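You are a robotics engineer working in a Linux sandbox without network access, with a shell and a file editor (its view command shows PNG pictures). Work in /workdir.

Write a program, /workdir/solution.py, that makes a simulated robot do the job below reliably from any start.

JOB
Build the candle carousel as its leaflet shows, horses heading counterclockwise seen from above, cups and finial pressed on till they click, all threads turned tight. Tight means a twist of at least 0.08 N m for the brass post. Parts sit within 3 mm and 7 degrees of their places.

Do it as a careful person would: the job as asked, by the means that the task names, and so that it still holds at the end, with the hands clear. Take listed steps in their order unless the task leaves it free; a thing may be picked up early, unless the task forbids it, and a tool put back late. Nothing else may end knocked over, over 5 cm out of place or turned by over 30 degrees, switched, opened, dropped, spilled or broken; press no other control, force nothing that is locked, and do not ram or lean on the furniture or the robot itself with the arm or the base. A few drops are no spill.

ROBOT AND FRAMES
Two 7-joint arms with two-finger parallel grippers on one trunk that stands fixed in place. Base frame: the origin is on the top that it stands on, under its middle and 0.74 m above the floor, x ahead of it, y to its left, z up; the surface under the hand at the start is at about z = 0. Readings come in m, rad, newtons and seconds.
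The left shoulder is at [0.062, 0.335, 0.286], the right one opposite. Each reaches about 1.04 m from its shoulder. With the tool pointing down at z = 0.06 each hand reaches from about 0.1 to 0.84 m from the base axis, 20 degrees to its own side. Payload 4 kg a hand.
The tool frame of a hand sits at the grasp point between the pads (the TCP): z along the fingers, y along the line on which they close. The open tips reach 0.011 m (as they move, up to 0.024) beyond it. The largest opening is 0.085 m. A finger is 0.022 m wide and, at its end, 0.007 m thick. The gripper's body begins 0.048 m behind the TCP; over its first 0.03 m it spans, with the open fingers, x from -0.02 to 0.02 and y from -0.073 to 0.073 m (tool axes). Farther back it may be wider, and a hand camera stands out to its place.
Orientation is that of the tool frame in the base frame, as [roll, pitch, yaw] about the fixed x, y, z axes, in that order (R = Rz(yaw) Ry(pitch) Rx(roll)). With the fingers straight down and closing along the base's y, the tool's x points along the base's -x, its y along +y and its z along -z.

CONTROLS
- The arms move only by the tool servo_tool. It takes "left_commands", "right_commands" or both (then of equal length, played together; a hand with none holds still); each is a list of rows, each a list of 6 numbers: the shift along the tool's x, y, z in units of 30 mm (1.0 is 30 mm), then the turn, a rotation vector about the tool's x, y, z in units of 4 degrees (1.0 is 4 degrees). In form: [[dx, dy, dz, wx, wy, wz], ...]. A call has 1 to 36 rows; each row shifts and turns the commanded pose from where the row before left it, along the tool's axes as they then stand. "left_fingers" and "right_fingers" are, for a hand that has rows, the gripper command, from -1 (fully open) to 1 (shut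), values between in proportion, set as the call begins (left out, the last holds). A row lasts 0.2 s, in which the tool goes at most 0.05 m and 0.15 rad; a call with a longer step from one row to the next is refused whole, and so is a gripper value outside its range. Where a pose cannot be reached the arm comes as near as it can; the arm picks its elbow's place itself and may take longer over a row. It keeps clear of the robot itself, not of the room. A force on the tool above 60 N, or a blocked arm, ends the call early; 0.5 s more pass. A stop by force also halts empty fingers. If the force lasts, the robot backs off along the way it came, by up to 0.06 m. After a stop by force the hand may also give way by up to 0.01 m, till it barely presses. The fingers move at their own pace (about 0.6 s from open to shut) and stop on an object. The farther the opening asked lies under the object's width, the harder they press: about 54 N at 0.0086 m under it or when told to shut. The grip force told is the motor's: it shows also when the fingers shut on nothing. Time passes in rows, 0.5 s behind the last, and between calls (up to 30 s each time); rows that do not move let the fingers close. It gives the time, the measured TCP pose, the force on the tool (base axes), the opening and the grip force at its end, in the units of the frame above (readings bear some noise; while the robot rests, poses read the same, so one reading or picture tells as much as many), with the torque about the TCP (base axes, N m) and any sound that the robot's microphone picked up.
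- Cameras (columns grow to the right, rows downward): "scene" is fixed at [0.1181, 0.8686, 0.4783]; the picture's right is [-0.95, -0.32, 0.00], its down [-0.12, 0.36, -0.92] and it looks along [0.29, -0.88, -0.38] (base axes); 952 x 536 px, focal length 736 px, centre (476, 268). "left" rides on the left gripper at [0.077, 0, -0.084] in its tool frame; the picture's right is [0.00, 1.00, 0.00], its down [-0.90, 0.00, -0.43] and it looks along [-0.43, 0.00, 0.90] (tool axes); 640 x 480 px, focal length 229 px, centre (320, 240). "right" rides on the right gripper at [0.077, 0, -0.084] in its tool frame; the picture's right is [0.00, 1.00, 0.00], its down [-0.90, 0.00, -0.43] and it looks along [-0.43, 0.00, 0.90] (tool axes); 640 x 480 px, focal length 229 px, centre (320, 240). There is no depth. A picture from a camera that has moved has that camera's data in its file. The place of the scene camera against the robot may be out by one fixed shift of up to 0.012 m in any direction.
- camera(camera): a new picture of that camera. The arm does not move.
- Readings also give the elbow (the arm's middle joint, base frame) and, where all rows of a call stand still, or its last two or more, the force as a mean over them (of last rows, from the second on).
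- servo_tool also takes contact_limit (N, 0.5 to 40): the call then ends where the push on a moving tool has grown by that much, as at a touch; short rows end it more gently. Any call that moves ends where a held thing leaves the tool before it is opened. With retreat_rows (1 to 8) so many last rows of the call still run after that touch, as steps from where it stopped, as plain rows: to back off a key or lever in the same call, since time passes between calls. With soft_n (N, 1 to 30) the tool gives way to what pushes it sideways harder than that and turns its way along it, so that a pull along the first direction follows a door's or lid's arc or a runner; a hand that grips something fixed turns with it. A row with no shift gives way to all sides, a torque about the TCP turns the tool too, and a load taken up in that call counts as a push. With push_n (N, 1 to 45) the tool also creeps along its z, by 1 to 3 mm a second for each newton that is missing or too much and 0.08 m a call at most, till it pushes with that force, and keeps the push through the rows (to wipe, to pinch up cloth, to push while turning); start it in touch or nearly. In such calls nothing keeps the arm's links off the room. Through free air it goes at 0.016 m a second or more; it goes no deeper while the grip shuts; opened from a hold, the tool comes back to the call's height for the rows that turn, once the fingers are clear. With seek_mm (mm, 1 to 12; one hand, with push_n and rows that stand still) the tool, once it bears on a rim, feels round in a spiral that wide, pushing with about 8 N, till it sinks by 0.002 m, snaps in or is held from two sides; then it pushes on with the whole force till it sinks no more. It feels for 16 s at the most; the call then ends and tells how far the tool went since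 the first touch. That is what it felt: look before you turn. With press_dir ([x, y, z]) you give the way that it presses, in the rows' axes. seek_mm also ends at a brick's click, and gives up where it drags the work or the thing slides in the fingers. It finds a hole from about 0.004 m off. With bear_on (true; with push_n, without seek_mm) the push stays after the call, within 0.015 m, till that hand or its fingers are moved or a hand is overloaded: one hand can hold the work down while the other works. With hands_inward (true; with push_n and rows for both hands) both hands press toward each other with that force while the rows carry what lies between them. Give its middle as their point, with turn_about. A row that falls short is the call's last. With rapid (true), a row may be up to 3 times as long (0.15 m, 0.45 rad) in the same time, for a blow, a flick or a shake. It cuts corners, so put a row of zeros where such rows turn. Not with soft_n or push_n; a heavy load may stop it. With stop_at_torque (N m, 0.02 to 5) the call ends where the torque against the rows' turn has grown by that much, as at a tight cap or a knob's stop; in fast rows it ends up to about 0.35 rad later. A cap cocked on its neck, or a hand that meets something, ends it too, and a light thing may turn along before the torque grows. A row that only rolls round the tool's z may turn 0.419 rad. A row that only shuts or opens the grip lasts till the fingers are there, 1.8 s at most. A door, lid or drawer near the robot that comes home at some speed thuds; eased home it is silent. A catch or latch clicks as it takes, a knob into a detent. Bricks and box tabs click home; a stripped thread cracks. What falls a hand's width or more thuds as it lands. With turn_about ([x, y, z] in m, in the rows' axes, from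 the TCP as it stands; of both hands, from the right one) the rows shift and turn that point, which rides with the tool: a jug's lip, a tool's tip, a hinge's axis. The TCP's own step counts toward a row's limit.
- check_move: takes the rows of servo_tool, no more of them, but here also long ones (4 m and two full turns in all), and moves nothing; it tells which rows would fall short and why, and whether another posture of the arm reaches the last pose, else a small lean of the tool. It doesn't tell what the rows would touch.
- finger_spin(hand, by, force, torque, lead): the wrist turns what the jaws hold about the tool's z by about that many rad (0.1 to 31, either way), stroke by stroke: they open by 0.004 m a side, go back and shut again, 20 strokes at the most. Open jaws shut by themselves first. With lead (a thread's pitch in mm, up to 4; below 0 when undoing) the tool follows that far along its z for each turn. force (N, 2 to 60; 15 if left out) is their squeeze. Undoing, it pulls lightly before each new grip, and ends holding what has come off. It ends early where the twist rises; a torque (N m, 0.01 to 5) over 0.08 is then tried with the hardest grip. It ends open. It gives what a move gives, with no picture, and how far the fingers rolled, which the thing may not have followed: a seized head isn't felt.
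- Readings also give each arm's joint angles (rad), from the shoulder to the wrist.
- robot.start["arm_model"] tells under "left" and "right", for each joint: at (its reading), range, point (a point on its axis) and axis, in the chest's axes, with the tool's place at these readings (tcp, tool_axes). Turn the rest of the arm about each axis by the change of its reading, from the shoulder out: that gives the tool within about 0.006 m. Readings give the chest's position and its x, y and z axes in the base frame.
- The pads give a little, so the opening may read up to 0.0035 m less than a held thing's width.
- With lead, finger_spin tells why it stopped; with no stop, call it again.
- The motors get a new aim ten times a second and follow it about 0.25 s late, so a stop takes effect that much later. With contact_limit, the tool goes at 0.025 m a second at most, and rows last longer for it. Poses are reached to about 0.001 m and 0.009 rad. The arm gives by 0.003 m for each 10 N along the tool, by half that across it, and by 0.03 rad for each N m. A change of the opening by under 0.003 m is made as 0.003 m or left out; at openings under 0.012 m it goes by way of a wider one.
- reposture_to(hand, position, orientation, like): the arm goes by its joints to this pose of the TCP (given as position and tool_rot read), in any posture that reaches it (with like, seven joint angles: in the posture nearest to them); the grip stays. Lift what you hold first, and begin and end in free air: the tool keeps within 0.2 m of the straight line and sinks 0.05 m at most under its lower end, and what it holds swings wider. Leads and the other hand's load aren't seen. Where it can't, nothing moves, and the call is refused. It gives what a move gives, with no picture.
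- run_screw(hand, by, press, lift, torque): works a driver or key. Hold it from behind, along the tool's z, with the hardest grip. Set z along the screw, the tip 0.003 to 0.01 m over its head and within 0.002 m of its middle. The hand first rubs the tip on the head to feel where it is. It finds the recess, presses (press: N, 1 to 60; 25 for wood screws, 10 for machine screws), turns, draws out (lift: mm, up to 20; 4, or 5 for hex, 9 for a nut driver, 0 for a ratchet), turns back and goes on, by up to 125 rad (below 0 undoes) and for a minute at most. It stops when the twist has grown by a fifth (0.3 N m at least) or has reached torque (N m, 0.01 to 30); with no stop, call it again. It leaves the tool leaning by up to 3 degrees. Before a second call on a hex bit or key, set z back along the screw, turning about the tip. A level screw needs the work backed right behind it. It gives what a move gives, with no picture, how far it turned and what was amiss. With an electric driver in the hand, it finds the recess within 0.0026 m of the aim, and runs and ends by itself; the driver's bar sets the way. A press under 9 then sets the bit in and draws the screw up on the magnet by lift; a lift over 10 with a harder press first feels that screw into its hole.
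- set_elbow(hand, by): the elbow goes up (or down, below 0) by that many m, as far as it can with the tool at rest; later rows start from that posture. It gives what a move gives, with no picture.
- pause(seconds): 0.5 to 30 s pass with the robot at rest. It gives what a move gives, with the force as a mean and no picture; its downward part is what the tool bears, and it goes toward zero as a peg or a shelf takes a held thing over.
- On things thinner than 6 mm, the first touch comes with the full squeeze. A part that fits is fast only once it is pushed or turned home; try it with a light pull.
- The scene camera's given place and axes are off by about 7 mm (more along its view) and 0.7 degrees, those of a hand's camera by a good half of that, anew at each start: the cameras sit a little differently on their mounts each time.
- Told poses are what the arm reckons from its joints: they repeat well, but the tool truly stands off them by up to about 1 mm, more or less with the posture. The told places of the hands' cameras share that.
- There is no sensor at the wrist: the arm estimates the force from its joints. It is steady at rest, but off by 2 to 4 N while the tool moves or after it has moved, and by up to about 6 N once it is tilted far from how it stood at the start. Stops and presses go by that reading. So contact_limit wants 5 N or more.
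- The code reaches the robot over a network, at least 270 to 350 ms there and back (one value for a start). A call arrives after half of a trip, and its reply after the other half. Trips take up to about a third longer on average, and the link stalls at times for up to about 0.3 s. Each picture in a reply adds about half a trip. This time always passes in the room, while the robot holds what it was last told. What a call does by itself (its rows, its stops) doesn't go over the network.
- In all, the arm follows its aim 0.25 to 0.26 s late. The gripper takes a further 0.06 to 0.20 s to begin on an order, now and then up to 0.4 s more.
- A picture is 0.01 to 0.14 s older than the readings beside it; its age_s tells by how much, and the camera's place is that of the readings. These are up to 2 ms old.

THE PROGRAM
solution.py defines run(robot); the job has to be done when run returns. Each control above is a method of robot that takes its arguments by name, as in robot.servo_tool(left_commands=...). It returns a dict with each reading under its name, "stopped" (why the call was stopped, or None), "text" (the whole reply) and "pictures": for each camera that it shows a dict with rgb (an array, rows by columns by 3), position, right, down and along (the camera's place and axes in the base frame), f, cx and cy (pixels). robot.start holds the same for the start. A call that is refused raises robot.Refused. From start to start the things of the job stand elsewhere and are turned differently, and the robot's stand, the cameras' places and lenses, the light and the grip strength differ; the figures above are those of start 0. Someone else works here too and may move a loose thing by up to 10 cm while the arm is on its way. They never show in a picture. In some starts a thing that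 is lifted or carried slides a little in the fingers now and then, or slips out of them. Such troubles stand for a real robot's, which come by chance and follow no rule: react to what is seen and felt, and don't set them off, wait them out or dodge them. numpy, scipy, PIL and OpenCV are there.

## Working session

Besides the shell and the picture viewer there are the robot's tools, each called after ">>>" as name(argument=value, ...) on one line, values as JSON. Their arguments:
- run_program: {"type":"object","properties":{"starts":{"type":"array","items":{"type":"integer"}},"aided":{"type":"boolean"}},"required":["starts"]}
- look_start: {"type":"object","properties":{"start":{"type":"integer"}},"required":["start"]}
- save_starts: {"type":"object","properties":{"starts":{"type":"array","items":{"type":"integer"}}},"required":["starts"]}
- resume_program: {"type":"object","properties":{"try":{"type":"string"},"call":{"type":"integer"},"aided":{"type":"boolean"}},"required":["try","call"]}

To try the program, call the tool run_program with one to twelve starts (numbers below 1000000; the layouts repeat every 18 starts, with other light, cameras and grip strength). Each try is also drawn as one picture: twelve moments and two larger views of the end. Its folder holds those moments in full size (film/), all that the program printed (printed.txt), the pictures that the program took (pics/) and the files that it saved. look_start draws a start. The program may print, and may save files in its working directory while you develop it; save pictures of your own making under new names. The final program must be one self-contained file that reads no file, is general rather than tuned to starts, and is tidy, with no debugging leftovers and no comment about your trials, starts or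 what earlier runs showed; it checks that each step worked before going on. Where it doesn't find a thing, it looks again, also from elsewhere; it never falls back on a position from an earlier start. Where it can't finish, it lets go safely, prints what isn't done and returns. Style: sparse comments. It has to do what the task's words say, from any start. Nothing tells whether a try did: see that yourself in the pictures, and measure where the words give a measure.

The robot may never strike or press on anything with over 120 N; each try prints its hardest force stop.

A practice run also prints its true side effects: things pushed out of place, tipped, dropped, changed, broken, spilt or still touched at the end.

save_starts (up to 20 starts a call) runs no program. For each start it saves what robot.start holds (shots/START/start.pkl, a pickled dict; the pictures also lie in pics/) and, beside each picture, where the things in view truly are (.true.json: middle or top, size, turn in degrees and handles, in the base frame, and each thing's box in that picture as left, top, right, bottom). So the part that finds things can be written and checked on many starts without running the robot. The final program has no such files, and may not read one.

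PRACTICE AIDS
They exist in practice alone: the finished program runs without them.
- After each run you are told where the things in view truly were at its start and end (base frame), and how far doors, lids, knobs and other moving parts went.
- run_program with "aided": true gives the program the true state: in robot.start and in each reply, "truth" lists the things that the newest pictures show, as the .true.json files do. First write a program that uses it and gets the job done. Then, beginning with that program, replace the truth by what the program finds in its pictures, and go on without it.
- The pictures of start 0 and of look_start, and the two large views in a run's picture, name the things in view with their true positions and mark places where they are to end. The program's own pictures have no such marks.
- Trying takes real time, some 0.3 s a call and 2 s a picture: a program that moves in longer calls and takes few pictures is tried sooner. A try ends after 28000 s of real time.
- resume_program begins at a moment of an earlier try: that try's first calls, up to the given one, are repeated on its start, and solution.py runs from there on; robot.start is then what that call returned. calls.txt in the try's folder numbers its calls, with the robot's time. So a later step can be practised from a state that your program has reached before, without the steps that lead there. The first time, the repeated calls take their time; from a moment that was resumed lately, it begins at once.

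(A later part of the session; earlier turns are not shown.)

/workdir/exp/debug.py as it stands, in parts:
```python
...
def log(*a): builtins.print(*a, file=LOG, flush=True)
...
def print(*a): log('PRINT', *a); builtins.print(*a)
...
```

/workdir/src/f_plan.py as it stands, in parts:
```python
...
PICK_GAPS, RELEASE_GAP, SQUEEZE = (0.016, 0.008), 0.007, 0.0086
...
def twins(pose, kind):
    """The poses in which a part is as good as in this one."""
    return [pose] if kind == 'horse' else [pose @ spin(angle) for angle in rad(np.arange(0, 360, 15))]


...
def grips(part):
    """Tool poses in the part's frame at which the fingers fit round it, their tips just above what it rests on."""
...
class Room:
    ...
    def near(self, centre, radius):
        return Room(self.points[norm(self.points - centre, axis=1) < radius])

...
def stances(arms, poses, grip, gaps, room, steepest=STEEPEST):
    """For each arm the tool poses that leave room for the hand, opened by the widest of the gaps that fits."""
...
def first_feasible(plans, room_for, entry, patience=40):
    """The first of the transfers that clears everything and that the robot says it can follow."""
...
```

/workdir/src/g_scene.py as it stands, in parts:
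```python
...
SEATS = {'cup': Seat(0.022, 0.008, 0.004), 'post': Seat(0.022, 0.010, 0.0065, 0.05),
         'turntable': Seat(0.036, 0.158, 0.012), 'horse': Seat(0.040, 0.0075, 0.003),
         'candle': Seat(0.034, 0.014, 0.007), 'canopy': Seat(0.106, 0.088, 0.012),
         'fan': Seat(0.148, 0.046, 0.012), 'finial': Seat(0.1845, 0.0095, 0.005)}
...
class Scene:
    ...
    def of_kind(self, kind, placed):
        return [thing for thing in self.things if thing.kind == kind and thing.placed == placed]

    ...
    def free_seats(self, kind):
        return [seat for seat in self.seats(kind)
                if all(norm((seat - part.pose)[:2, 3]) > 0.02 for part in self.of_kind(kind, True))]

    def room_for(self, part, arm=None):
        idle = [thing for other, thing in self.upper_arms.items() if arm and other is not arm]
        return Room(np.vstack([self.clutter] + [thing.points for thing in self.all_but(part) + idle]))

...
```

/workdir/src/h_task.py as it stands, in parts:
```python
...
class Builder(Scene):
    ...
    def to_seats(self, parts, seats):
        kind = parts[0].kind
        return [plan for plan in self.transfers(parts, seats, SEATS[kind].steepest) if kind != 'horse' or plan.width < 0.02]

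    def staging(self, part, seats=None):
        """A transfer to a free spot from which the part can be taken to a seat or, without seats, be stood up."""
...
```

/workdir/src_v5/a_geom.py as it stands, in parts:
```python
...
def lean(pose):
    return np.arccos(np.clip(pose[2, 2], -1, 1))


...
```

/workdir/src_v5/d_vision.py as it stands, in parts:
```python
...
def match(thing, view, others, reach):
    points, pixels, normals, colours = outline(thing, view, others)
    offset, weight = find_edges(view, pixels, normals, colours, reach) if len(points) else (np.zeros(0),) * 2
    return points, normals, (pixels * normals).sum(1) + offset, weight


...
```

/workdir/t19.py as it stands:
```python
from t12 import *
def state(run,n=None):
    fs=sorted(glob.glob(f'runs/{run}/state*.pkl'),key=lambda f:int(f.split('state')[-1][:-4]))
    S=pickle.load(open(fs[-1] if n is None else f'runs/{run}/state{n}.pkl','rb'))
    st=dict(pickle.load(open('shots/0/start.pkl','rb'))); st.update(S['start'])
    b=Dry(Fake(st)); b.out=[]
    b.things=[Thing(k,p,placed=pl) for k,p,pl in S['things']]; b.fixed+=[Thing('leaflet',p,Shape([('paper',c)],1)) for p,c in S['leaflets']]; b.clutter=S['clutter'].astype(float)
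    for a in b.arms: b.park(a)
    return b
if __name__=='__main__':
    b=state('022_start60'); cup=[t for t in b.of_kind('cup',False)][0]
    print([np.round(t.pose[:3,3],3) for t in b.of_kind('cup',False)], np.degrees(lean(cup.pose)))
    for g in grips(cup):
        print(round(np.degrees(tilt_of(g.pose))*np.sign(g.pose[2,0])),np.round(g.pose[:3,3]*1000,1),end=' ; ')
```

```bash
cd /workdir && ls runs | tail -40; python3 stats.py 030_start115 030_start108 030_start118; cat replay.py; cat t25.py; cat pics.py
```

```text
022_start68
022_start69
023_start38
023_start45
023_start60
023_start61
023_start66
023_start67
023_start68
024_start61
025_start61
026_start61
027_start18
027_start21
027_start28
027_start29
027_start33
027_start34
027_start35
028_start73
028_start76
028_start77
028_start80
028_start85
028_start86
028_start87
029_start103
029_start104
029_start105
029_start91
029_start94
029_start95
029_start98
029_start99
030_start108
030_start110
030_start111
030_start114
030_start115
030_start118
030_start115 
 post | l0/0 | hov0.90 0.84 | *DROP post 21/22 [343 125 71] yaw -155 lean 24 | !!dropped | *found post [338 115 36] yaw 69 lean 93 TRUTH [308 34 32] z [ | *found post [338 115 39] yaw 118 lean 94 TRUTH [308 34 32] z  
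 post | *drag post | *found post [317 77 38] yaw 158 lean 96 TRUTH [291 -4 30] z [ | *found post [317 77 38] yaw 158 lean 96 TRUTH [291 -4 30] z [ 
 post | l36/60 | hov0.84 0.84 | SETDOWN 
 turn | r20/20 | !!the turntable is not where it was | *gone turntable False [280 379 0 ] yaw -6 lean 0 | *found turntable [188 363 0 ] yaw 3 lean 0 TRUTH [189 363 67] | *found turntable [188 363 0 ] yaw 3 lean 0 TRUTH [189 363 67] 
 turn | r20/20 | hov0.90 0.96 | *DROP turntable 6/46 [212 308 127] yaw -4 lean 9 | !!dropped | *found turntable [209 300 0 ] yaw 115 lean 0 TRUTH [210 300 6 | *found turntable [209 300 0 ] yaw 115 lean 0 TRUTH [210 300 6 
 hors | r0/0 | hov0.55 0.67 -0.08 | SETDOWN 
 fini | r28/60 | hov0.84 0.88 | *DROP finial 18/36 [392 28 203] yaw 58 lean 79 | !!dropped | *gone candle True [391 129 34 ] yaw 0 lean 0 | *found candle PLACED@392,129,60 l0/0 e2 | *found finial [452 27 11] yaw -102 lean 88 TRUTH [450 8 12] z | *gone candle True [392 10 34 ] yaw -74 lean 0 | *found candle PLACED@392,130,60 l0/0 e2 | *found candle PLACED@393,11,60 l0/0 e2 | *found finial [452 27 11] yaw -101 lean 88 TRUTH [450 8 12] z 
 fini | *drag finial | *found finial [468 37 11] yaw -111 lean 88 TRUTH [461 18 12]  | *gone horse True [342 109 40 ] yaw 167 lean 0 | *found finial [468 37 11] yaw -111 lean 88 TRUTH [461 18 12]  
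 hors | l0/0 | hov0.81 0.91 | SETDOWN 
 hors | l0/0 | hov0.70 0.82 | *DROP canopy 10/19 [251 -31 119] yaw -130 lean 3 | !!dropped | *found canopy [276 4 49] yaw -141 lean 59 TRUTH [261 -7 61] z | *found horse [293 62 44] yaw 109 lean 18 TRUTH [303 60 70] z  | *found canopy [276 4 49] yaw -141 lean 59 TRUTH [261 -7 61] z | *found horse [292 62 44] yaw 110 lean 18 TRUTH [303 60 70] z  
 hors | l39/20 | hov0.70 0.87 | SETDOWN 
 hors | *turn | *drag horse | *gone horse True [343 109 40 ] yaw 164 lean 0 | *gone horse True [360 43 40 ] yaw 44 lean 0 | *found horse [338 111 44 ] yaw 164 lean 13 TRUTH [345 108 72] | *found horse [360 43 57] yaw -140 lean 59 TRUTH [378 62 68] z | *found horse [340 110 43] yaw 165 lean 12 TRUTH [345 108 72]  | *found horse [341 110 43] yaw 165 lean 12 TRUTH [345 108 72]  | *found horse [359 44 59 ] yaw -134 lean 61 TRUTH [378 62 68]  | *found horse [341 110 43] yaw 165 lean 12 TRUTH [345 108 72]  
 hors | l22/40 | hov0.55 0.51 0.10 | !!the horse slipped out | *found horse [340 110 43] yaw 165 lean 12 TRUTH [345 108 72]  | *found horse [341 110 43] yaw 165 lean 12 TRUTH [345 108 72]  
 hors | *turn | *drag horse | *drag horse | *drag horse | !!there is no way to get a horse to its pl | *gone horse False [341 110 43] yaw 165 lean 12 | *found horse [341 110 43] yaw 165 lean 12 TRUTH [345 108 72]  | *found horse [341 110 43] yaw 165 lean 12 TRUTH [345 108 72]  
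 hors | *turn | *drag horse | *drag horse | *drag horse | !!there is no way to get a horse to its pl | *found horse [359 41 64 ] yaw 48 lean 82 TRUTH [378 62 68] z  | *found horse [340 109 43] yaw 166 lean 12 TRUTH [345 108 72]  | *found horse [337 109 44 ] yaw 164 lean 13 TRUTH [345 108 72] | *found horse [358 41 64 ] yaw 46 lean 82 TRUTH [378 62 68] z  | *found horse [341 110 43] yaw 165 lean 12 TRUTH [345 108 72]  | *found horse [341 110 43] yaw 165 lean 12 TRUTH [345 108 72]  
 hors | l32/50 | hov0.68 0.61 0.12 | SETDOWN 
 hors | l30/30 | !!the horse is not where it was | *gone horse False [441 -98 0] yaw 0 lean 0 | *found horse [450 -98 0 ] yaw 0 lean 0 TRUTH [ 450 -100 29] z | *found horse [450 -98 0 ] yaw 1 lean 0 TRUTH [ 450 -100 29] z 
 hors | l30/30 | hov0.69 0.69 0.62 | hand -2,-2,-1 | SEEK | !!the horse is not to be seen in its place | *found horse PLACED@359,42,68 l0/0 e2 | *found horse PLACED@359,42,68 l0/0 e2 
 hors | *turn | *drag horse | *drag horse | !!there is no way to get a horse to its pl 
 hors | *turn | *drag horse | *drag horse | !!there is no way to get a horse to its pl | *found horse PLACED@296,65,68 l0/0 e1 | *found horse [346 108 43] yaw 158 lean 12 TRUTH [351 106 72]  | *found horse PLACED@295,65,68 l0/0 e1 | *found horse [346 108 43] yaw 158 lean 12 TRUTH [351 106 72]  
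 hors | r42/30 | hov0.79 0.62 -0.04 | !!the horse slipped out | *found horse [363 99 64 ] yaw 156 lean 82 TRUTH [338 111 66]  | *found horse [362 100 59] yaw 170 lean 75 TRUTH [338 111 66]  
 hors | r45/30 | hov0.55 0.69 -0.03 | !!the hand did not get there 
 hors | !!there is no room to put the horse down 
 hors | !!there is no room to put the horse down 
 hors | !!there is no room to put the horse down 
 hors | !!there is no room to put the horse down | !!Stopped: there is no room to put the hor | !!Not done: horse, canopy, fan, finial
030_start108 
 post | l0/0 | hov0.87 0.83 | *DROP post 15/22 [409 65 78] yaw -115 lean 12 | !!dropped | *gone candle False [481 15 0 ] yaw 0 lean 0 | *found post [496 27 14] yaw 149 lean 80 TRUTH [433 -30 28] z  | *found candle [488 1 0 ] yaw 0 lean 0 TRUTH [488 2 27] z [0,  | *found post [496 26 14] yaw -50 lean 79 TRUTH [433 -30 28] z  | *found candle [488 1 0 ] yaw 0 lean 0 TRUTH [488 2 27] z [0,  
 post | *drag post | *found post [522 58 14 ] yaw -109 lean 82 TRUTH [459 0 24] z  | *found post [521 59 13] yaw -59 lean 82 TRUTH [459 0 24] z [- 
 post | *drag post | *found post [526 77 14 ] yaw -139 lean 83 TRUTH [466 16 23] z | *found post [526 77 14 ] yaw -53 lean 83 TRUTH [466 16 23] z  
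 post | l7/3 | hov0.82 0.82 | SETDOWN 
 post | l43/50 | hov0.72 0.86 | SETDOWN 
 fan | r0/0 | hov0.79 0.94 | *DROP fan 13/18 [380 -86 210] yaw 77 lean 12 | !!dropped | *found fan [ 428 -133 12] yaw 17 lean 11 TRUTH [ 431 -134 26] | *found fan [ 428 -132 12] yaw 16 lean 11 TRUTH [ 431 -134 26] 
 fini | r38/50 | hov0.89 0.87 | *DROP finial 31/34 [338 -31 216] yaw 92 lean 10 | !!dropped 
 fini | !!a finial is missing 
 fini | !!a finial is missing 
 fini | !!a finial is missing 
 fini | !!a finial is missing 
 fini | !!a finial is missing 
 fini | !!a finial is missing 
 fini | !!a finial is missing | !!Not done: finial
030_start118 
 fan | l0/0 | hov0.78 0.89 | *DROP fan 16/23 [368 -4 224] yaw -74 lean 6 | !!dropped | *gone candle True [250 20 34 ] yaw -161 lean 0 | *found fan [ 470 -128 26] yaw -100 lean 179 TRUTH [ 470 -128  | *found candle PLACED@250,20,60 l0/0 e1 | *found fan [ 470 -128 27] yaw 124 lean 179 TRUTH [ 470 -128 1 | *gone candle True [368 -1 34 ] yaw -85 lean 0 | *found candle PLACED@251,19,60 l0/0 e2 | *found candle PLACED@368,-1,60 l0/0 e3 
 fan | *drag fan | *found fan [ 439 -161 27 ] yaw 34 lean 176 | *found fan [ 439 -161 27 ] yaw -10 lean 176 
 fan | *drag fan | *found fan [ 422 -120 27 ] yaw 34 lean 176 TRUTH [ 421 -121 1 | *found fan [ 422 -120 27 ] yaw 34 lean 176 TRUTH [ 421 -121 1 
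 fan | *drag fan | *found fan [ 438 -161 27 ] yaw 79 lean 176 TRUTH [ 438 -162 1 | *found fan [ 438 -161 27 ] yaw 79 lean 176 TRUTH [ 438 -162 1 
 fan | *drag fan | *found fan [ 423 -122 27 ] yaw 34 lean 176 TRUTH [ 422 -123 1 | *found fan [ 423 -123 27 ] yaw -10 lean 176 TRUTH [ 422 -123  
 fan | *drag fan | *found fan [ 440 -164 27 ] yaw 79 lean 176 TRUTH [ 440 -165 1 | *found fan [ 440 -164 27 ] yaw 79 lean 176 TRUTH [ 440 -165 1 
 fan | *drag fan | *found fan [ 424 -124 27 ] yaw 34 lean 176 TRUTH [ 423 -125 1 | *found fan [ 424 -124 27 ] yaw 34 lean 176 TRUTH [ 423 -125 1 
 fan | *drag fan | *found fan [ 442 -165 27 ] yaw 34 lean 176 | *found fan [ 442 -165 27 ] yaw -10 lean 176 
 fan | *drag fan | *found fan [429 -91 27 ] yaw 124 lean 179 TRUTH [429 -91 13]  | *found fan [429 -91 27 ] yaw 169 lean 179 TRUTH [429 -91 13]  
 fan | *drag fan | *found fan [ 430 -171 0 ] yaw 33 lean 0 TRUTH [ 430 -172 13]  | *found fan [ 430 -171 0 ] yaw 33 lean 0 TRUTH [ 430 -172 13]  
 fini | r38/50 | hov0.91 0.87 | hand 1,1,-1 | snap | pl 0.83 1.00 | !!The carousel is built.
from dev import *
import json
from pics import pic_map
def looks(run):
    """look records of a run with views and things rebuilt"""
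    L=pickle.load(open(f'/workdir/runs/{run}/looks.pkl','rb')); m=pic_map(run)
    S=pickle.load(open(sorted(glob.glob(f'/workdir/runs/{run}/state*.pkl'))[0],'rb'))
    fixed=FIXED+[Thing('leaflet',p,Shape([('paper',c)],1)) for p,c in S['leaflets']]
    for e in L: e['file']=m.get(e['n']); e['fixed']=fixed; e['S']=S
    return {e['n']:e for e in L}
def build(e):
    pic=json.load(open(e['file'][:-4]+'.json')); pic['rgb']=cv2.imread(e['file'])[:,:,::-1]
    lens=Lens(e['mount']); lens.offset=e['S']['lenses'][e['side']=='right'][1]
    things=[Thing(k,p) for k,p,_ in e['things']]
    for t,(_,_,pl) in zip(things,e['things']): t.placed=pl
    load=e['load'] and things[e['load'][0]].at(e['tool']@e['load'][1])
    return View(pic,lens,e['opening'],load),things
def crop(view,c,zoom=3,size=300):
    p=view.project(np.array(c,float)); A=np.array([[zoom,0,size/2-zoom*p[0]],[0,zoom,size/2-zoom*p[1]]])
    return cv2.warpAffine((255*np.clip(view.rgb*view.gain/255,0,1)**.75).astype(np.uint8),A,(size,size),flags=cv2.INTER_CUBIC)
# replay searches: groups of consecutive tour looks, with a part missing
from replay import *
from t19 import state
def groups(run):
    L=looks(run); lines=open(f'runs/{run}/log.txt').read().split('\n'); cur=[]
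    for l in lines:
        if ' camera ' in l and l.startswith('  #'):
            n=int(l.split()[0][1:])
            if L[n]['caller']=='tour': cur.append(L[n])
        if l.startswith(' review') or l.startswith(' found'):
            if l.startswith(' review') and cur: yield cur
            cur=[]
if __name__=='__main__':
  run,kind=sys.argv[1:3]; lo,hi=map(int,sys.argv[3:5]); b=state(run); keep=[]
  for g in groups(run):
    if not lo<=g[0]["n"]<=hi or len(g)>8 or norm(g[0]["tool"][:2,3]-(.31,.58))<.1: continue
    views=[build(e)[0] for e in g]; things=build(g[0])[1]
    T=[t for e in g for t in e['truth'] if KIND.get(t['name'])==kind and t['tilt']>10]
    if not T: continue
    T=T[0]; b.things=[t for t in things if not(t.kind==kind and norm(t.middle-T['centre'])<.03)]; t0=time.time()
    f=b.review(views,around(np.array(T['centre']),.15),.42)
    print(g[0]['n'],len(g),'true',T['centre'],T['yaw'],T['tilt'],'d %.2f'%norm(views[0].pose[:3,3]-T['centre']),[(np.round(t.middle,3).tolist(),round(np.degrees(heading(t.pose[:3,0]))),round(np.degrees(lean(t.pose))),round(score(t,best_views(t,views,b.all_but(t)),b.all_but(t)),2),round(snugness([t],best_views(t,views,b.all_but(t)),b.all_but(t)),2)) for t in f],'%.0fs'%(time.time()-t0),flush=True)
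import sys,glob,re
def pic_map(run):
    calls=[int(m) for m in re.findall(r'#(\d+) camera',open(f'/workdir/runs/{run}/log.txt').read())]
    files=sorted(glob.glob(f'/workdir/runs/{run}/pics/*.png'),key=lambda f:int(f.split('/')[-1].split('_')[0]))
    files=[f for f in files if not f.split('/')[-1].startswith('000')]
    return dict(zip(calls,files[-len(calls):]))
if __name__=='__main__':
    from montage import mont
    m=pic_map(sys.argv[1]); fs=[m[int(c)] for c in sys.argv[4:]]; print(fs)
    mont(fs,'/workdir/v/a.png',int(sys.argv[2]),float(sys.argv[3]))
```

```bash
cd /workdir && grep -n "NOTE drag finial" -A 70 runs/030_start115/log.txt | cut -c1-260 | head -110
```

```text
821:NOTE drag finial
822-  #603 servo left=19 fingers=1.0 t1789 [494.8 318.5 268.9] F [-2.  1. -2.] w0.0  
823-  #604 servo left=19 fingers=1.0 t1794 [448.1   6.6  70.1] F [ 0. -1. -2.] w0.0  
824-  #605 servo left=9 contact_limit=5 t1796 [448.2   6.5  48. ] F [ 0. -2.  4.] w0.0  
825-  #606 servo left=16 push_n=6 t1800 [479.1 -66.3  26.3] F [-2.  4.  4.] w0.0  
826-  #607 servo left=5 t1802 [478.4 -66.9  78.2] F [-1. -1. -1.] w0.0  
827-  #608 servo left=22 fingers=-1.0 t1807 [444.5 -65.3 214.4] F [-0. -0. -4.] w85.2  
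828-  #609 servo left=21 fingers=-1.0 t1812 [409.3 -68.3 229.9] F [-1. -0. -2.] w85.2  
829-  #610 camera left
830-  #611 servo left=13 fingers=-1.0 t1816 [ 482.  -135.2  230.1] F [-2. -0. -0.] w85.2  
831-  #612 camera left
832-  #613 servo left=13 fingers=-1.0 t1820 [549.  -64.6 230.3] F [ 1.  0. -2.] w85.2  
833-  #614 camera left
834-  #615 servo left=13 fingers=-1.0 t1824 [476.9   4.1 230. ] F [-1. -1. -2.] w85.2  
835-  #616 camera left
836-  #617 servo left=29 t1831 [307.5 578.8 359.3] F [-0.  1. -0.] w85.2  
837- base True snug 0.78 [334.  71.   0.] yaw 0.6 lean 0.0 TRUTH [333.  70.  16.] z [0.0, 0.032] yaw -89.0 tilt 0 (mine [334.  71.  16.])
838- check candle 16 [[(0.76, 0.87), (0.85, 0.78), (0.86, 0.18), (0.72, 0.06)]]
839- check candle 16 [[(0.82, 0.22), (0.74, 0.11), (0.0, 0.0), (0.0, 0.0)]]
840- check horse 16 [[(0.59, 0.79), (0.55, 0.74), (0.52, 0.17), (0.0, 0.0)], [(0.38, 0.79), (0.2, 0.75), (0.4, 0.17), (0.0, 0.0)]]
841- check horse 16 [[(0.5, 0.05), (-0.13, 0.05), (0.0, 0.0), (0.0, 0.0)], [(0.43, 0.03), (-0.23, 0.05), (0.0, 0.0), (0.0, 0.0)]]
842- check horse 16 [[(0.12, 0.0), (0.0, 0.0), (0.0, 0.0), (0.0, 0.0)], [(0.0, 0.01), (0.0, 0.0), (0.0, 0.0), (0.0, 0.0)]]
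843- check candle 16 [[(0.68, 0.87), (0.79, 0.78), (0.86, 0.31), (0.82, 0.21)]]
844- check candle 16 [[(0.66, 0.85), (0.71, 0.85), (0.67, 0.8), (0.53, 0.8)]]
845-NOTE found finial  [468.7  37.8  11.4] yaw -111.6 lean 88.0 TRUTH [461.  18.  12.] z [-0.005, 0.029] yaw 158.0 tilt 86 (mine [461.3  19.1  12.1])
846- review missing {} []
847-  #618 servo left=30 fingers=-1.0 t1854 [388.6  10.  227.2] F [ 0.  0. -2.] w85.2  
848-  #619 camera left
849-  #620 servo left=15 fingers=-1.0 t1858 [470.5 -49.7 132.7] F [ 0.  0. -2.] w85.2  
850-  #621 camera left
851-  #622 servo left=17 fingers=-1.0 t1863 [531.2  27.8 131.4] F [ 0. -0.  0.] w85.2  
852-  #623 camera left
853-  #624 servo left=15 fingers=-1.0 t1867 [452.7  87.9 231.2] F [ 0.  2. -0.] w85.2  
854-  #625 camera left
855-  #626 servo left=28 t1874 [309.2 579.2 356.5] F [ 0. -0. -1.] w85.2  
856-  #627 repos  t1876 [309.6 580.2 355.3] F [-1. -0. -1.] w85.2  
857- base True snug 0.74 [333.9  71.    0. ] yaw 0.5 lean 0.0 TRUTH [333.  70.  16.] z [0.0, 0.032] yaw -89.0 tilt 0 (mine [333.9  71.   16. ])
858- check candle 16 [[(0.93, 0.59), (0.59, 0.01), (0.0, 0.0), (0.0, 0.0)]]
859- check candle 16 [[(0.86, 0.72), (0.92, 0.32), (0.16, 0.01), (0.0, 0.0)]]
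860- check horse 16 [[(0.2, 0.66), (0.43, 0.18), (0.31, 0.18), (0.0, 0.0)], [(0.07, 0.77), (0.21, 0.18), (0.33, 0.14), (0.0, 0.0)]]
861-NOTE gone horse True [342.  109.3  40. ] yaw 167.1 lean 0.0
862- check horse 15 [[(0.51, 0.51), (0.33, 0.4), (0.0, 0.0), (0.0, 0.0)], [(0.25, 0.55), (0.09, 0.27), (0.0, 0.0), (0.0, 0.0)]]
863- check horse 15 [[(0.0, 0.0), (0.0, 0.0), (0.0, 0.0), (0.0, 0.0)], [(0.0, 0.0), (0.0, 0.0), (0.0, 0.0), (0.0, 0.0)]]
864- check candle 15 [[(0.64, 0.9), (0.84, 0.28), (0.67, 0.11), (0.0, 0.0)]]
865- check candle 15 [[(0.63, 0.75), (0.83, 0.8), (0.78, 0.82), (0.66, 0.47)]]
866-NOTE found finial  [468.7  37.7  11.4] yaw -111.9 lean 88.0 TRUTH [461.  18.  12.] z [-0.005, 0.029] yaw 158.0 tilt 86 (mine [461.2  19.   12.1])
867- review missing {'horse': 1} [('carousel horse', [0.341, 0.108, 0.069], 0), ('carousel horse', [0.296, 0.058, 0.069], 0), ('carousel horse', [0.362, 0.043, 0.069], 0)]
868-== horse state627 real 2409
869- plan left charge 1.06 part [332.5  70.4 148. ] yaw 16.7 lean 0.0 tilts 0/0 cam 0.0 w 0.0312
870-  #629 servo left=21 fingers=-0.111 t1912 [330.2  70.  242.2] F [ 1.  0. -2.] w47.2  
871-  #630 camera left
872-  #631 servo left=9 contact_limit=9 t1915 [332.9  70.4 188.8] F [-0.  0. -2.] w47.2  
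873- hover score 0.81 snug 0.91  TRUTH [332.  70. 161.] z [0.148, 0.174] yaw -73.0 tilt 0 (mine [332.4  70.7 161. ])
874-  #632 servo left=2 t1916 [333.   71.  185.2] F [ 0.  0. -2.] w47.2  
875-  #633 servo left=3 fingers=0.468 t1919 [333.1  71.  185.2] F [ 0.  0. -2.] w32.0  
876-  #634 servo left=5 t1921 [332.6  70.7 240.4] F [ 0. -1. -2.] w32.0  
877- fetched [332.4  70.7 148. ] yaw 16.6 lean 0.0 TRUTH [332.  70. 161.] z [0.148, 0.174] yaw -73.0 tilt 0 (mine [332.4  70.7 161. ])
878-  #635 servo left=1 t1922 [332.6  71.1 245.8] F [-0. -0. -2.] w32.0  
879-  #638 servo left=36 t1931 [461.3 458.4  51.7] F [ 0. -2. -2.] w32.0  
880-  #639 servo left=9 contact_limit=5 t1934 [461.  458.5  37.3] F [-0. -1. -0.] w32.0 stopped in row 9 (left hand): the force on the tool changed by as much 
881-  #640 servo left=3 fingers=0.101 t1935 [461.  458.5  37.3] F [ 0. -1. -1.] w37.6  
882-  #641 servo left=5 t1937 [461.5 457.8  92.2] F [-0. -1. -2.] w37.6  
883- set down [460.7 459.2   0.1] yaw -75.0 lean 0.3
884-  #642 servo left=20 t1942 [309.6 580.9 355.3] F [-0.  1. -2.] w37.6  
885-  #643 repos  t1944 [309.7 579.9 356. ] F [ 0.  1. -3.] w37.6  
886-== horse state643 real 2479
887- plan left charge 2.14 part [333.2  70.5 106. ] yaw -118.8 lean 0.0 tilts 0/0 cam 0.0 w 0.0288
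888-  #645 servo left=20 fingers=-0.054 t1950 [335.9  70.6 215.7] F [-0. -0. -1.] w44.8  
889-  #646 camera left
890-  #647 servo left=9 contact_limit=9 t1953 [333.9  70.6 164.6] F [-0. -0. -2.] w44.8  
891- hover score 0.70 snug 0.82  TRUTH [333.  69. 127.] z [0.106, 0.148] yaw 90.0 tilt 0 (mine [333.8  70.2 127. ])
```

```bash
cd /workdir && tail -60 runs/030_start115/log.txt | cut -c1-240; cat t19.py dev.py
```

```text
  #1067 servo right=9 contact_limit=9 t3849 [321.2 117.5  94. ] F [1. 3. 5.] w27.6  
 hover score 0.55 snug 0.69  flipped -0.03 TRUTH [338. 111.  66.] z [0.034, 0.097] yaw 159.0 tilt 69 (mine [335.7 110.6  66.1])
  #1068 servo right=2 t3850 [321.6 118.5  90. ] F [1. 2. 4.] w27.6  
  #1069 servo right=3 fingers=0.92 t3852 [321.7 118.6  90.2] F [2. 2. 4.] w12.4  
  #1070 servo right=5 t3855 [321.8 119.5 145.4] F [1. 1. 2.] w12.0  
 fetched [360.8  99.   59.4] yaw 167.0 lean 75.4 TRUTH [338. 111.  66.] z [0.034, 0.097] yaw 159.0 tilt 69 (mine [335.7 110.6  66.1])
 place tilt 30 cam 0.5
PRINT Trouble: the hand did not get there
  #1071 servo right=3 fingers=0.92 t3857 [321.8 119.4 145.4] F [1. 1. 2.] w12.0  
 check candle 13 [[]]
 check candle 13 [[]]
 check candle 13 [[]]
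 check candle 13 [[]]
 check horse 13 [[], []]
 check horse 13 [[], []]
 review missing {} []
== horse state1071 real 5815
PRINT Trouble: there is no room to put the horse down
  #1072 servo right=3 fingers=0.92 t3866 [321.8 119.4 145.4] F [1. 1. 2.] w12.0  
 check candle 13 [[]]
 check candle 13 [[]]
 check candle 13 [[]]
 check candle 13 [[]]
 check horse 13 [[], []]
 check horse 13 [[], []]
 review missing {} []
== horse state1072 real 5839
PRINT Trouble: there is no room to put the horse down
  #1073 servo right=3 fingers=0.92 t3875 [321.7 119.4 145.4] F [1. 1. 2.] w12.0  
 check candle 13 [[]]
 check candle 13 [[]]
 check candle 13 [[]]
 check candle 13 [[]]
 check horse 13 [[], []]
 check horse 13 [[], []]
 review missing {} []
== horse state1073 real 5863
PRINT Trouble: there is no room to put the horse down
  #1074 servo right=3 fingers=0.92 t3883 [321.7 119.4 145.4] F [1. 1. 2.] w12.0  
 check candle 13 [[]]
 check candle 13 [[]]
 check candle 13 [[]]
 check candle 13 [[]]
 check horse 13 [[], []]
 check horse 13 [[], []]
 review missing {} []
== horse state1074 real 5887
PRINT Trouble: there is no room to put the horse down
  #1075 servo right=3 fingers=0.92 t3892 [321.7 119.4 145.4] F [1. 1. 2.] w12.0  
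 check candle 13 [[]]
 check candle 13 [[]]
 check candle 13 [[]]
 check candle 13 [[]]
 check horse 13 [[], []]
 check horse 13 [[], []]
 review missing {} []
  #1076 servo right=3 fingers=0.92 t3894 [321.7 119.4 145.4] F [1. 1. 2.] w12.0  
PRINT Stopped: there is no room to put the horse down
PRINT Not done: horse, canopy, fan, finial
end real 5920
from t12 import *
def state(run,n=None):
    fs=sorted(glob.glob(f'runs/{run}/state*.pkl'),key=lambda f:int(f.split('state')[-1][:-4]))
    S=pickle.load(open(fs[-1] if n is None else f'runs/{run}/state{n}.pkl','rb'))
    st=dict(pickle.load(open('shots/0/start.pkl','rb'))); st.update(S['start'])
    b=Dry(Fake(st)); b.out=[]
    b.things=[Thing(k,p,placed=pl) for k,p,pl in S['things']]; b.fixed+=[Thing('leaflet',p,Shape([('paper',c)],1)) for p,c in S['leaflets']]; b.clutter=S['clutter'].astype(float)
    for a in b.arms: b.park(a)
    return b
if __name__=='__main__':
    b=state('022_start60'); cup=[t for t in b.of_kind('cup',False)][0]
    print([np.round(t.pose[:3,3],3) for t in b.of_kind('cup',False)], np.degrees(lean(cup.pose)))
    for g in grips(cup):
        print(round(np.degrees(tilt_of(g.pose))*np.sign(g.pose[2,0])),np.round(g.pose[:3,3]*1000,1),end=' ; ')
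import glob,pickle,os,sys,time
for f in sorted(glob.glob('/workdir/src/*.py')): exec(compile(open(f).read(),f,'exec'))
TRUTH=pickle.load(open('/workdir/truth.pkl','rb'))
def shots(s):
    L=pickle.load(open(glob.glob(f'/workdir/runs/00[789]_start{s}/shots.pkl')[0] if isinstance(s,int) else s,'rb'))
    for e in L: e['rgb']=cv2.imdecode(e['png'],1)
    return L
def grid(ims,cols):
    h=max(i.shape[0] for i in ims); w=max(i.shape[1] for i in ims)
    M=np.zeros((-(-len(ims)//cols)*h,cols*w,3),np.uint8)
    for k,i in enumerate(ims): r,c=divmod(k,cols); M[r*h:r*h+i.shape[0],c*w:c*w+i.shape[1]]=i
    return M
def save(ims,cols,name='a'): cv2.imwrite(f'/workdir/v/{name}.png',grid(ims,cols)[:,:,::-1])
MOUNT=np.eye(4); MOUNT[:3,:3]=np.array([[0,1,0],[-0.9028,0,-0.43],[-0.43,0,0.9028]]).T; MOUNT[:3,3]=[0.077,0,-0.084]
KIND={'carousel base':'base','carousel turntable':'turntable','carousel horse':'horse','striped canopy':'canopy','wooden fan':'fan','short red candle':'candle','brass post':'post','yellow finial':'finial','candle cup':'cup'}
def true_pose(t):
    k=KIND[t['name']]; c=np.array(t['centre']); yaw=rad(t['yaw'])
    if t['tilt']<5: return upright((c[0],c[1],c[2]-t['size'][2]/2),yaw)
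    return None
def load(s):
    L=shots(s); lens={}
    for side in('left','right'):
        ms=[inverse(e['tool'])@camera_pose(e) for e in L if e['side']==side]
        if ms: lens[side]=Lens(frame(np.mean([m[:3,3] for m in ms],0),np.mean([rotvec(m) for m in ms],0)))
    for e in L: e['view']=View(e,lens[e['side']],e['opening'])
    return L,lens
def overlay(view,things,focus,others=(),zoom=None,size=300,reach=2,gamma=0.75):
    px=view.project(apply(focus.pose,focus.shape.all_corners)); c=(px.min(0)+px.max(0))/2; h=max((px.max(0)-px.min(0)).max()*0.62,16) if zoom is None else zoom
    k=size/2/h; A=np.array([[k,0,size/2-k*c[0]],[0,k,size/2-k*c[1]]])
    im=cv2.warpAffine((255*np.clip(view.rgb*view.gain/255,0,1)**gamma).astype(np.uint8),A,(size,size),flags=cv2.INTER_CUBIC)
    for t in things:
        _,p,n,col=outline(t,view,[o for o in others if o is not t])
        for q in p: cv2.circle(im,tuple(np.round((A@np.r_[q,1])*16).astype(int)),12,(0,255,255),-1,cv2.LINE_AA,4)
    return im
def calibrated(s):
    cal={**pickle.load(open('/workdir/cal0.pkl','rb')),**pickle.load(open('/workdir/cal1.pkl','rb'))}
    L,lens=load(s)
    for k in lens: lens[k].offset=cal[s,k][0]
    return L,lens
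FIXED=[Thing('mast',np.eye(4),MAST)]+[Thing('ped',frame((0.06,y,0)),PEDESTAL) for y in(0.33,-0.33)]
def report(s,found):
    out=[]; used=set()
    for t in found:
        c=[(norm(np.array(u['centre'][:2])-t.middle[:2]),i,u) for i,u in enumerate(TRUTH[s]) if KIND.get(u['name'])==t.kind]
        d,i,u=min(c,key=lambda v:v[0]) if c else (9,-1,None)
        if d<0.01:
            used.add(i); e=''
            if t.kind in('horse','turntable','base'): f=FOLDS[t.kind]; e='/%.0f'%(np.degrees(wrap((heading(t.pose[:3,0])-rad(u['yaw']))*f))/f)
            out.append(f"{t.kind[:3]} {d*1000:.1f}{e} q{getattr(t,'quality',0):.2f}")
        else: out.append(f"?{t.kind} {np.round(t.pose[:2,3],3)} {np.degrees(heading(t.pose[:3,0])):.0f} q{getattr(t,'quality',0):.2f}")
    print(s,' | '.join(out),'MISSING',[(u['name'],u['centre']) for i,u in enumerate(TRUTH[s]) if i not in used and u['name'] in KIND],flush=True)
```

```bash
cd /workdir && cat > t34.py <<'EOF'
import re,glob,ast,numpy as np
rows=[]
for f in sorted(glob.glob('runs/02[7-9]*/log.txt')+glob.glob('runs/03*/log.txt')):
    L=open(f).read().split('\n')
    for i,l in enumerate(L):
        if l.startswith(' check ') :
            m=re.match(r' check (\w+) (\d+) (.*)',l)
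            if not m: continue
            V=ast.literal_eval(m[3]); gone=L[i+1].startswith('NOTE gone')
            sh=[v for v in V[0] if v[1]>0.6]
            if sh:
                q=np.array(sh); s=q[:,0]@q[:,1]**2/(q[:,1]@q[:,1]+.02)
                rows.append((m[1],int(m[2]),s,len(sh),gone,f.split('/')[1],i,V))
for kind in('horse','candle'):
  for cov in (0,1):
    R=[r for r in rows if r[0]==kind and (r[1]>=15)==cov]
    s=np.array([r[2] for r in R]); print(kind,'covered' if cov else 'open',len(R),np.round(np.percentile(s,[1,5,25,50]),2))
    for r in R:
        if r[4] or r[2]<0.3: print('   ',r[1],round(r[2],2),r[3],'GONE'*r[4],r[5],r[6],r[7][0])
EOF
python3 t34.py
```

```text
horse open 293 [0.03 0.49 0.57 0.6 ]
    9 -0.02 4 GONE 027_start33 743 [(0.06, 0.93), (-0.04, 0.92), (-0.04, 0.9), (-0.07, 0.75)]
    13 0.06 4 GONE 028_start85 727 [(0.15, 0.95), (0.12, 0.94), (0.15, 0.88), (-0.18, 0.9)]
    12 0.04 4 GONE 028_start85 948 [(-0.02, 0.99), (0.29, 0.92), (-0.2, 0.92), (0.09, 0.9)]
    12 -0.02 4 GONE 028_start85 1000 [(0.12, 0.99), (-0.36, 0.92), (0.14, 0.91), (0.02, 0.92)]
    13 0.36 3 GONE 030_start115 997 [(0.27, 0.92), (0.41, 0.96), (0.41, 0.89), (0.31, 0.58)]
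    12 -0.05 3 GONE 030_start115 999 [(0.07, 1.0), (-0.08, 0.91), (-0.21, 0.76), (0.26, 0.41)]
horse covered 306 [0.24 0.37 0.5  0.54]
    16 0.19 1  030_start108 833 [(0.2, 0.63), (0.44, 0.39), (0.32, 0.03), (0.0, 0.0)]
    16 0.19 1  030_start108 1109 [(0.2, 0.63), (0.42, 0.4), (0.48, 0.05), (0.09, 0.02)]
    16 0.19 1 GONE 030_start115 859 [(0.2, 0.66), (0.43, 0.18), (0.31, 0.18), (0.0, 0.0)]
    15 0.27 1  030_start118 595 [(0.28, 0.75), (0.54, 0.45), (0.45, 0.28), (0.0, 0.0)]
    15 0.27 1  030_start118 684 [(0.28, 0.75), (0.54, 0.47), (0.49, 0.29), (0.0, 0.0)]
    15 0.24 1  030_start118 772 [(0.25, 0.75), (0.54, 0.51), (0.47, 0.29), (0.0, 0.0)]
    15 0.3 1  030_start118 816 [(0.31, 0.74), (0.48, 0.28), (0.37, 0.11), (0.0, 0.0)]
    15 0.27 1  030_start118 860 [(0.28, 0.75), (0.52, 0.52), (0.42, 0.31), (0.0, 0.0)]
    15 0.25 1  030_start118 948 [(0.26, 0.75), (0.53, 0.47), (0.44, 0.29), (0.44, 0.04)]
candle open 214 [0.57 0.62 0.7  0.74]
    14 0.05 4 GONE 028_start85 723 [(-0.17, 0.86), (0.34, 0.84), (-0.22, 0.82), (0.28, 0.81)]
    12 0.76 4 GONE 028_start85 924 [(0.71, 0.86), (0.72, 0.84), (0.85, 0.8), (0.79, 0.8)]
    12 0.62 4 GONE 028_start85 998 [(0.55, 0.92), (0.56, 0.89), (0.7, 0.82), (0.71, 0.82)]
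    11 0.74 4 GONE 030_start115 1170 [(0.68, 0.86), (0.72, 0.86), (0.79, 0.81), (0.81, 0.81)]
    11 0.71 3 GONE 030_start115 1350 [(0.75, 0.92), (0.74, 0.83), (0.63, 0.79), (0.69, 0.55)]
    14 0.46 1 GONE 030_start118 566 [(0.47, 0.95), (0.72, 0.36), (0.72, 0.26), (0.72, 0.02)]
candle covered 487 [0.57 0.62 0.74 0.79]
    16 0.65 1 GONE 030_start115 767 [(0.67, 0.92), (0.88, 0.53), (0.78, 0.42), (-0.17, 0.05)]
    15 0.44 1 GONE 030_start115 790 [(0.45, 0.94), (0.84, 0.37), (0.61, 0.27), (0.0, 0.0)]
    15 0.44 1 GONE 030_start118 528 [(0.45, 0.93), (0.54, 0.49), (0.83, 0.38), (0.68, 0.36)]
```

```bash
cd /workdir && cat t12.py; grep -n "^==\|NOTE turn\|NOTE drag" runs/030_start115/log.txt | sed -n 20,70p | tr '\n' ';'
```

```text
from dev import *
class Fake:
    Refused=KeyError
    def __init__(s,st): s.start=st
    def check_move(s,**k):
        rows=list(k.values())[0]; assert len(rows)<=36
        return {'text':'ok'}
def tl(p): return '%d'%round(np.degrees(tilt_of(p))*np.sign(p[2,0]+1e-6))
def put(a,pose,joints):
    a.readings[a.side+'_position']=pose[:3,3]; a.readings[a.side+'_tool_rot']=Rotation.from_matrix(pose[:3,:3]).as_euler('xyz'); a.readings[a.side+'_joint angles']=joints
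class Dry(Builder):
    def search(s,*a): pass
    def drag(s,part):
        f=dragging(s.arms,part,s.room_for)
        if f: part.pose=shifted(part.pose,f[2]); s.out.append(f'DRAG {part.kind} {np.round(part.pose[:2,3],2)}')
        return bool(f)
    def park(s,a): put(a,a.home,a.posture(a.home)[0][0]); a.readings[a.side+'_width']=0.04
    def fetch(s,p):
        a=s.arm=p.arm; load=p.part.at(inverse(p.pick)@p.part.pose)
        legs=rehearse(a,s.room_for(p.part,a),fetching(p)); poses=sum(legs,[])
        put(a,poses[-1],a.follow(a.joints,poses)[-1]); a.load,a.width=load,p.width
        s.out.append(f'{p.part.kind[:3]} {a.side[0]}{tl(p.pick)}'+'W'*(p.width>.04)+'S'*int(norm(p.hover[:2])>.01))
    def deliver(s,seat,place):
        t=s.arm.load.original; t.pose=place@s.arm.load.pose; t.placed=True; s.arm.load=None; s.out[-1]+='>'+tl(place)
    def set_down(s,stops):
        f=onward(s.arm,stops,s.room_for(None,s.arm),0)
        if not f: s.arm.load=None; raise Trouble('no set down')
        t=s.arm.load.original; t.pose=f[1]@s.arm.load.pose; s.arm.load=None; s.out[-1]+=f' STAGE{np.round(t.pose[:2,3],2)}{tl(f[1])}'
def dry(s):
    b=Dry(Fake(pickle.load(open(f'shots/{s}/start.pkl','rb')))); b.out=[]
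    for a in b.arms: b.park(a)
    for k,p,w in pickle.load(open(f'/workdir/found/found{s}.pkl','rb')):
        if k=='leaflet': b.fixed.append(Thing(k,p,Shape([('paper',slab([(-3,0),(200,0),(153,270)],w*1000))])))
        else: b.things.append(Thing(k,p))
    C=np.load(f'/workdir/found/clutter{s}.npy')
    if s==15: b.things.append(Thing('horse',upright((.068,.146,0),rad([t['yaw'] for t in TRUTH[15] if t['centre'][:2]==[.068,.146]][0])))); C=C[norm(C[:,:2]-(.068,.146),axis=1)>.06]
    b.clutter=C
    return b
def play(b):
    for n in range(30):
        if not b.to_do(): break
        kind=b.to_do()[0]; t0=time.time()
        try: b.mount(kind)
        except Trouble as e:
            part=b.of_kind(kind,False)[0]; b.out.append(f'**{e} {np.round(part.pose[:2,3],2)}'); part.pose=b.free_seats(kind)[0]; part.placed=True
        if time.time()-t0>8: b.out[-1]+='(%.0fs)'%(time.time()-t0)
        b.park(b.arm)
if __name__=='__main__':
  for s in map(int,sys.argv[1:]):
    b=dry(s); t0=time.time(); play(b)
    print(s,'t%.0f'%(time.time()-t0),'|'.join(b.out),flush=True)
620:== candle state480 real 1712;650:== canopy state502 real 1769;696:== fan state531 real 1868;740:== finial state558 real 1970;820:== finial state601 real 2202;821:NOTE drag finial;868:== horse state627 real 2409;886:== horse state643 real 2479;961:== horse state687 real 2835;978:== horse state703 real 2905;979:NOTE turn;980:NOTE drag horse;1103:== horse state786 real 3473;1151:== horse state817 real 3698;1152:NOTE turn;1153:NOTE drag horse;1154:NOTE drag horse;1155:NOTE drag horse;1192:== horse state837 real 3980;1193:NOTE turn;1194:NOTE drag horse;1195:NOTE drag horse;1196:NOTE drag horse;1314:== horse state917 real 4609;1333:== horse state935 real 4701;1371:== horse state956 real 4870;1431:== horse state994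 real 5150;1432:NOTE turn;1433:NOTE drag horse;1434:NOTE drag horse;1453:== horse state1004 real 5243;1454:NOTE turn;1455:NOTE drag horse;1456:NOTE drag horse;1514:== horse state1034 real 5555;1563:== horse state1062 real 5765;1584:== horse state1071 real 5815;1594:== horse state1072 real 5839;1604:== horse state1073 real 5863;1614:== horse state1074 real 5887;
```

```bash
cd /workdir && export OMP_NUM_THREADS=1 OPENBLAS_NUM_THREADS=1 && cat > t35.py <<'EOF'
from t19 import *
for n in (703,817):
  for drop in (0,1):
    b=state('030_start115',n)
    if drop: b.things=[t for t in b.things if not(t.kind=='candle')]
    H=b.of_kind('horse',False); seats=b.free_seats('horse')
    print(n,drop,[(np.round(h.middle,3),round(np.degrees(lean(h.pose)))) for h in H],len(seats),[(t.kind,t.placed) for t in b.things if t.kind in('candle','canopy','fan')])
    for h in H:
        t0=time.time()
        P=b.to_seats([h],seats); p=first_feasible(P,b.room_for,SEATS['horse'].entry)
        s=b.staging(h,seats); s2=b.staging(h,None)
        ng=len(list(grips(h))); room=b.room_for(h).near(h.middle,.42)
        st=sum(len(v) for g in grips(h) for v in stances(b.arms,twins(h.pose,'horse'),g,PICK_GAPS,room).values())
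        print('   ',len(P),bool(p),bool(s),bool(s2),'grips',ng,'stances',st,'%.0fs'%(time.time()-t0),flush=True)
EOF
python3 t35.py
```

```text
703 0 [(array([0.301, 0.066, 0.072]), 18)] 1 [('fan', False), ('candle', True), ('candle', True), ('candle', True), ('candle', True), ('canopy', False)]
    0 False False False grips 6 stances 0 2s
703 1 [(array([0.301, 0.066, 0.072]), 18)] 1 [('fan', False), ('canopy', False)]
    0 False True False grips 6 stances 7 3s
817 0 [(array([0.345, 0.109, 0.072]), 12), (array([0.345, 0.109, 0.072]), 12), (array([0.346, 0.109, 0.072]), 12)] 3 [('fan', False), ('candle', True), ('candle', True), ('candle', True), ('candle', True), ('canopy', False)]
    0 False False False grips 48 stances 0 7s
    0 False False False grips 48 stances 0 7s
    0 False False False grips 48 stances 0 7s
817 1 [(array([0.345, 0.109, 0.072]), 12), (array([0.345, 0.109, 0.072]), 12), (array([0.346, 0.109, 0.072]), 12)] 3 [('fan', False), ('canopy', False)]
    0 False False False grips 48 stances 0 7s
    0 False False False grips 48 stances 0 7s
    0 False False False grips 48 stances 0 8s
```

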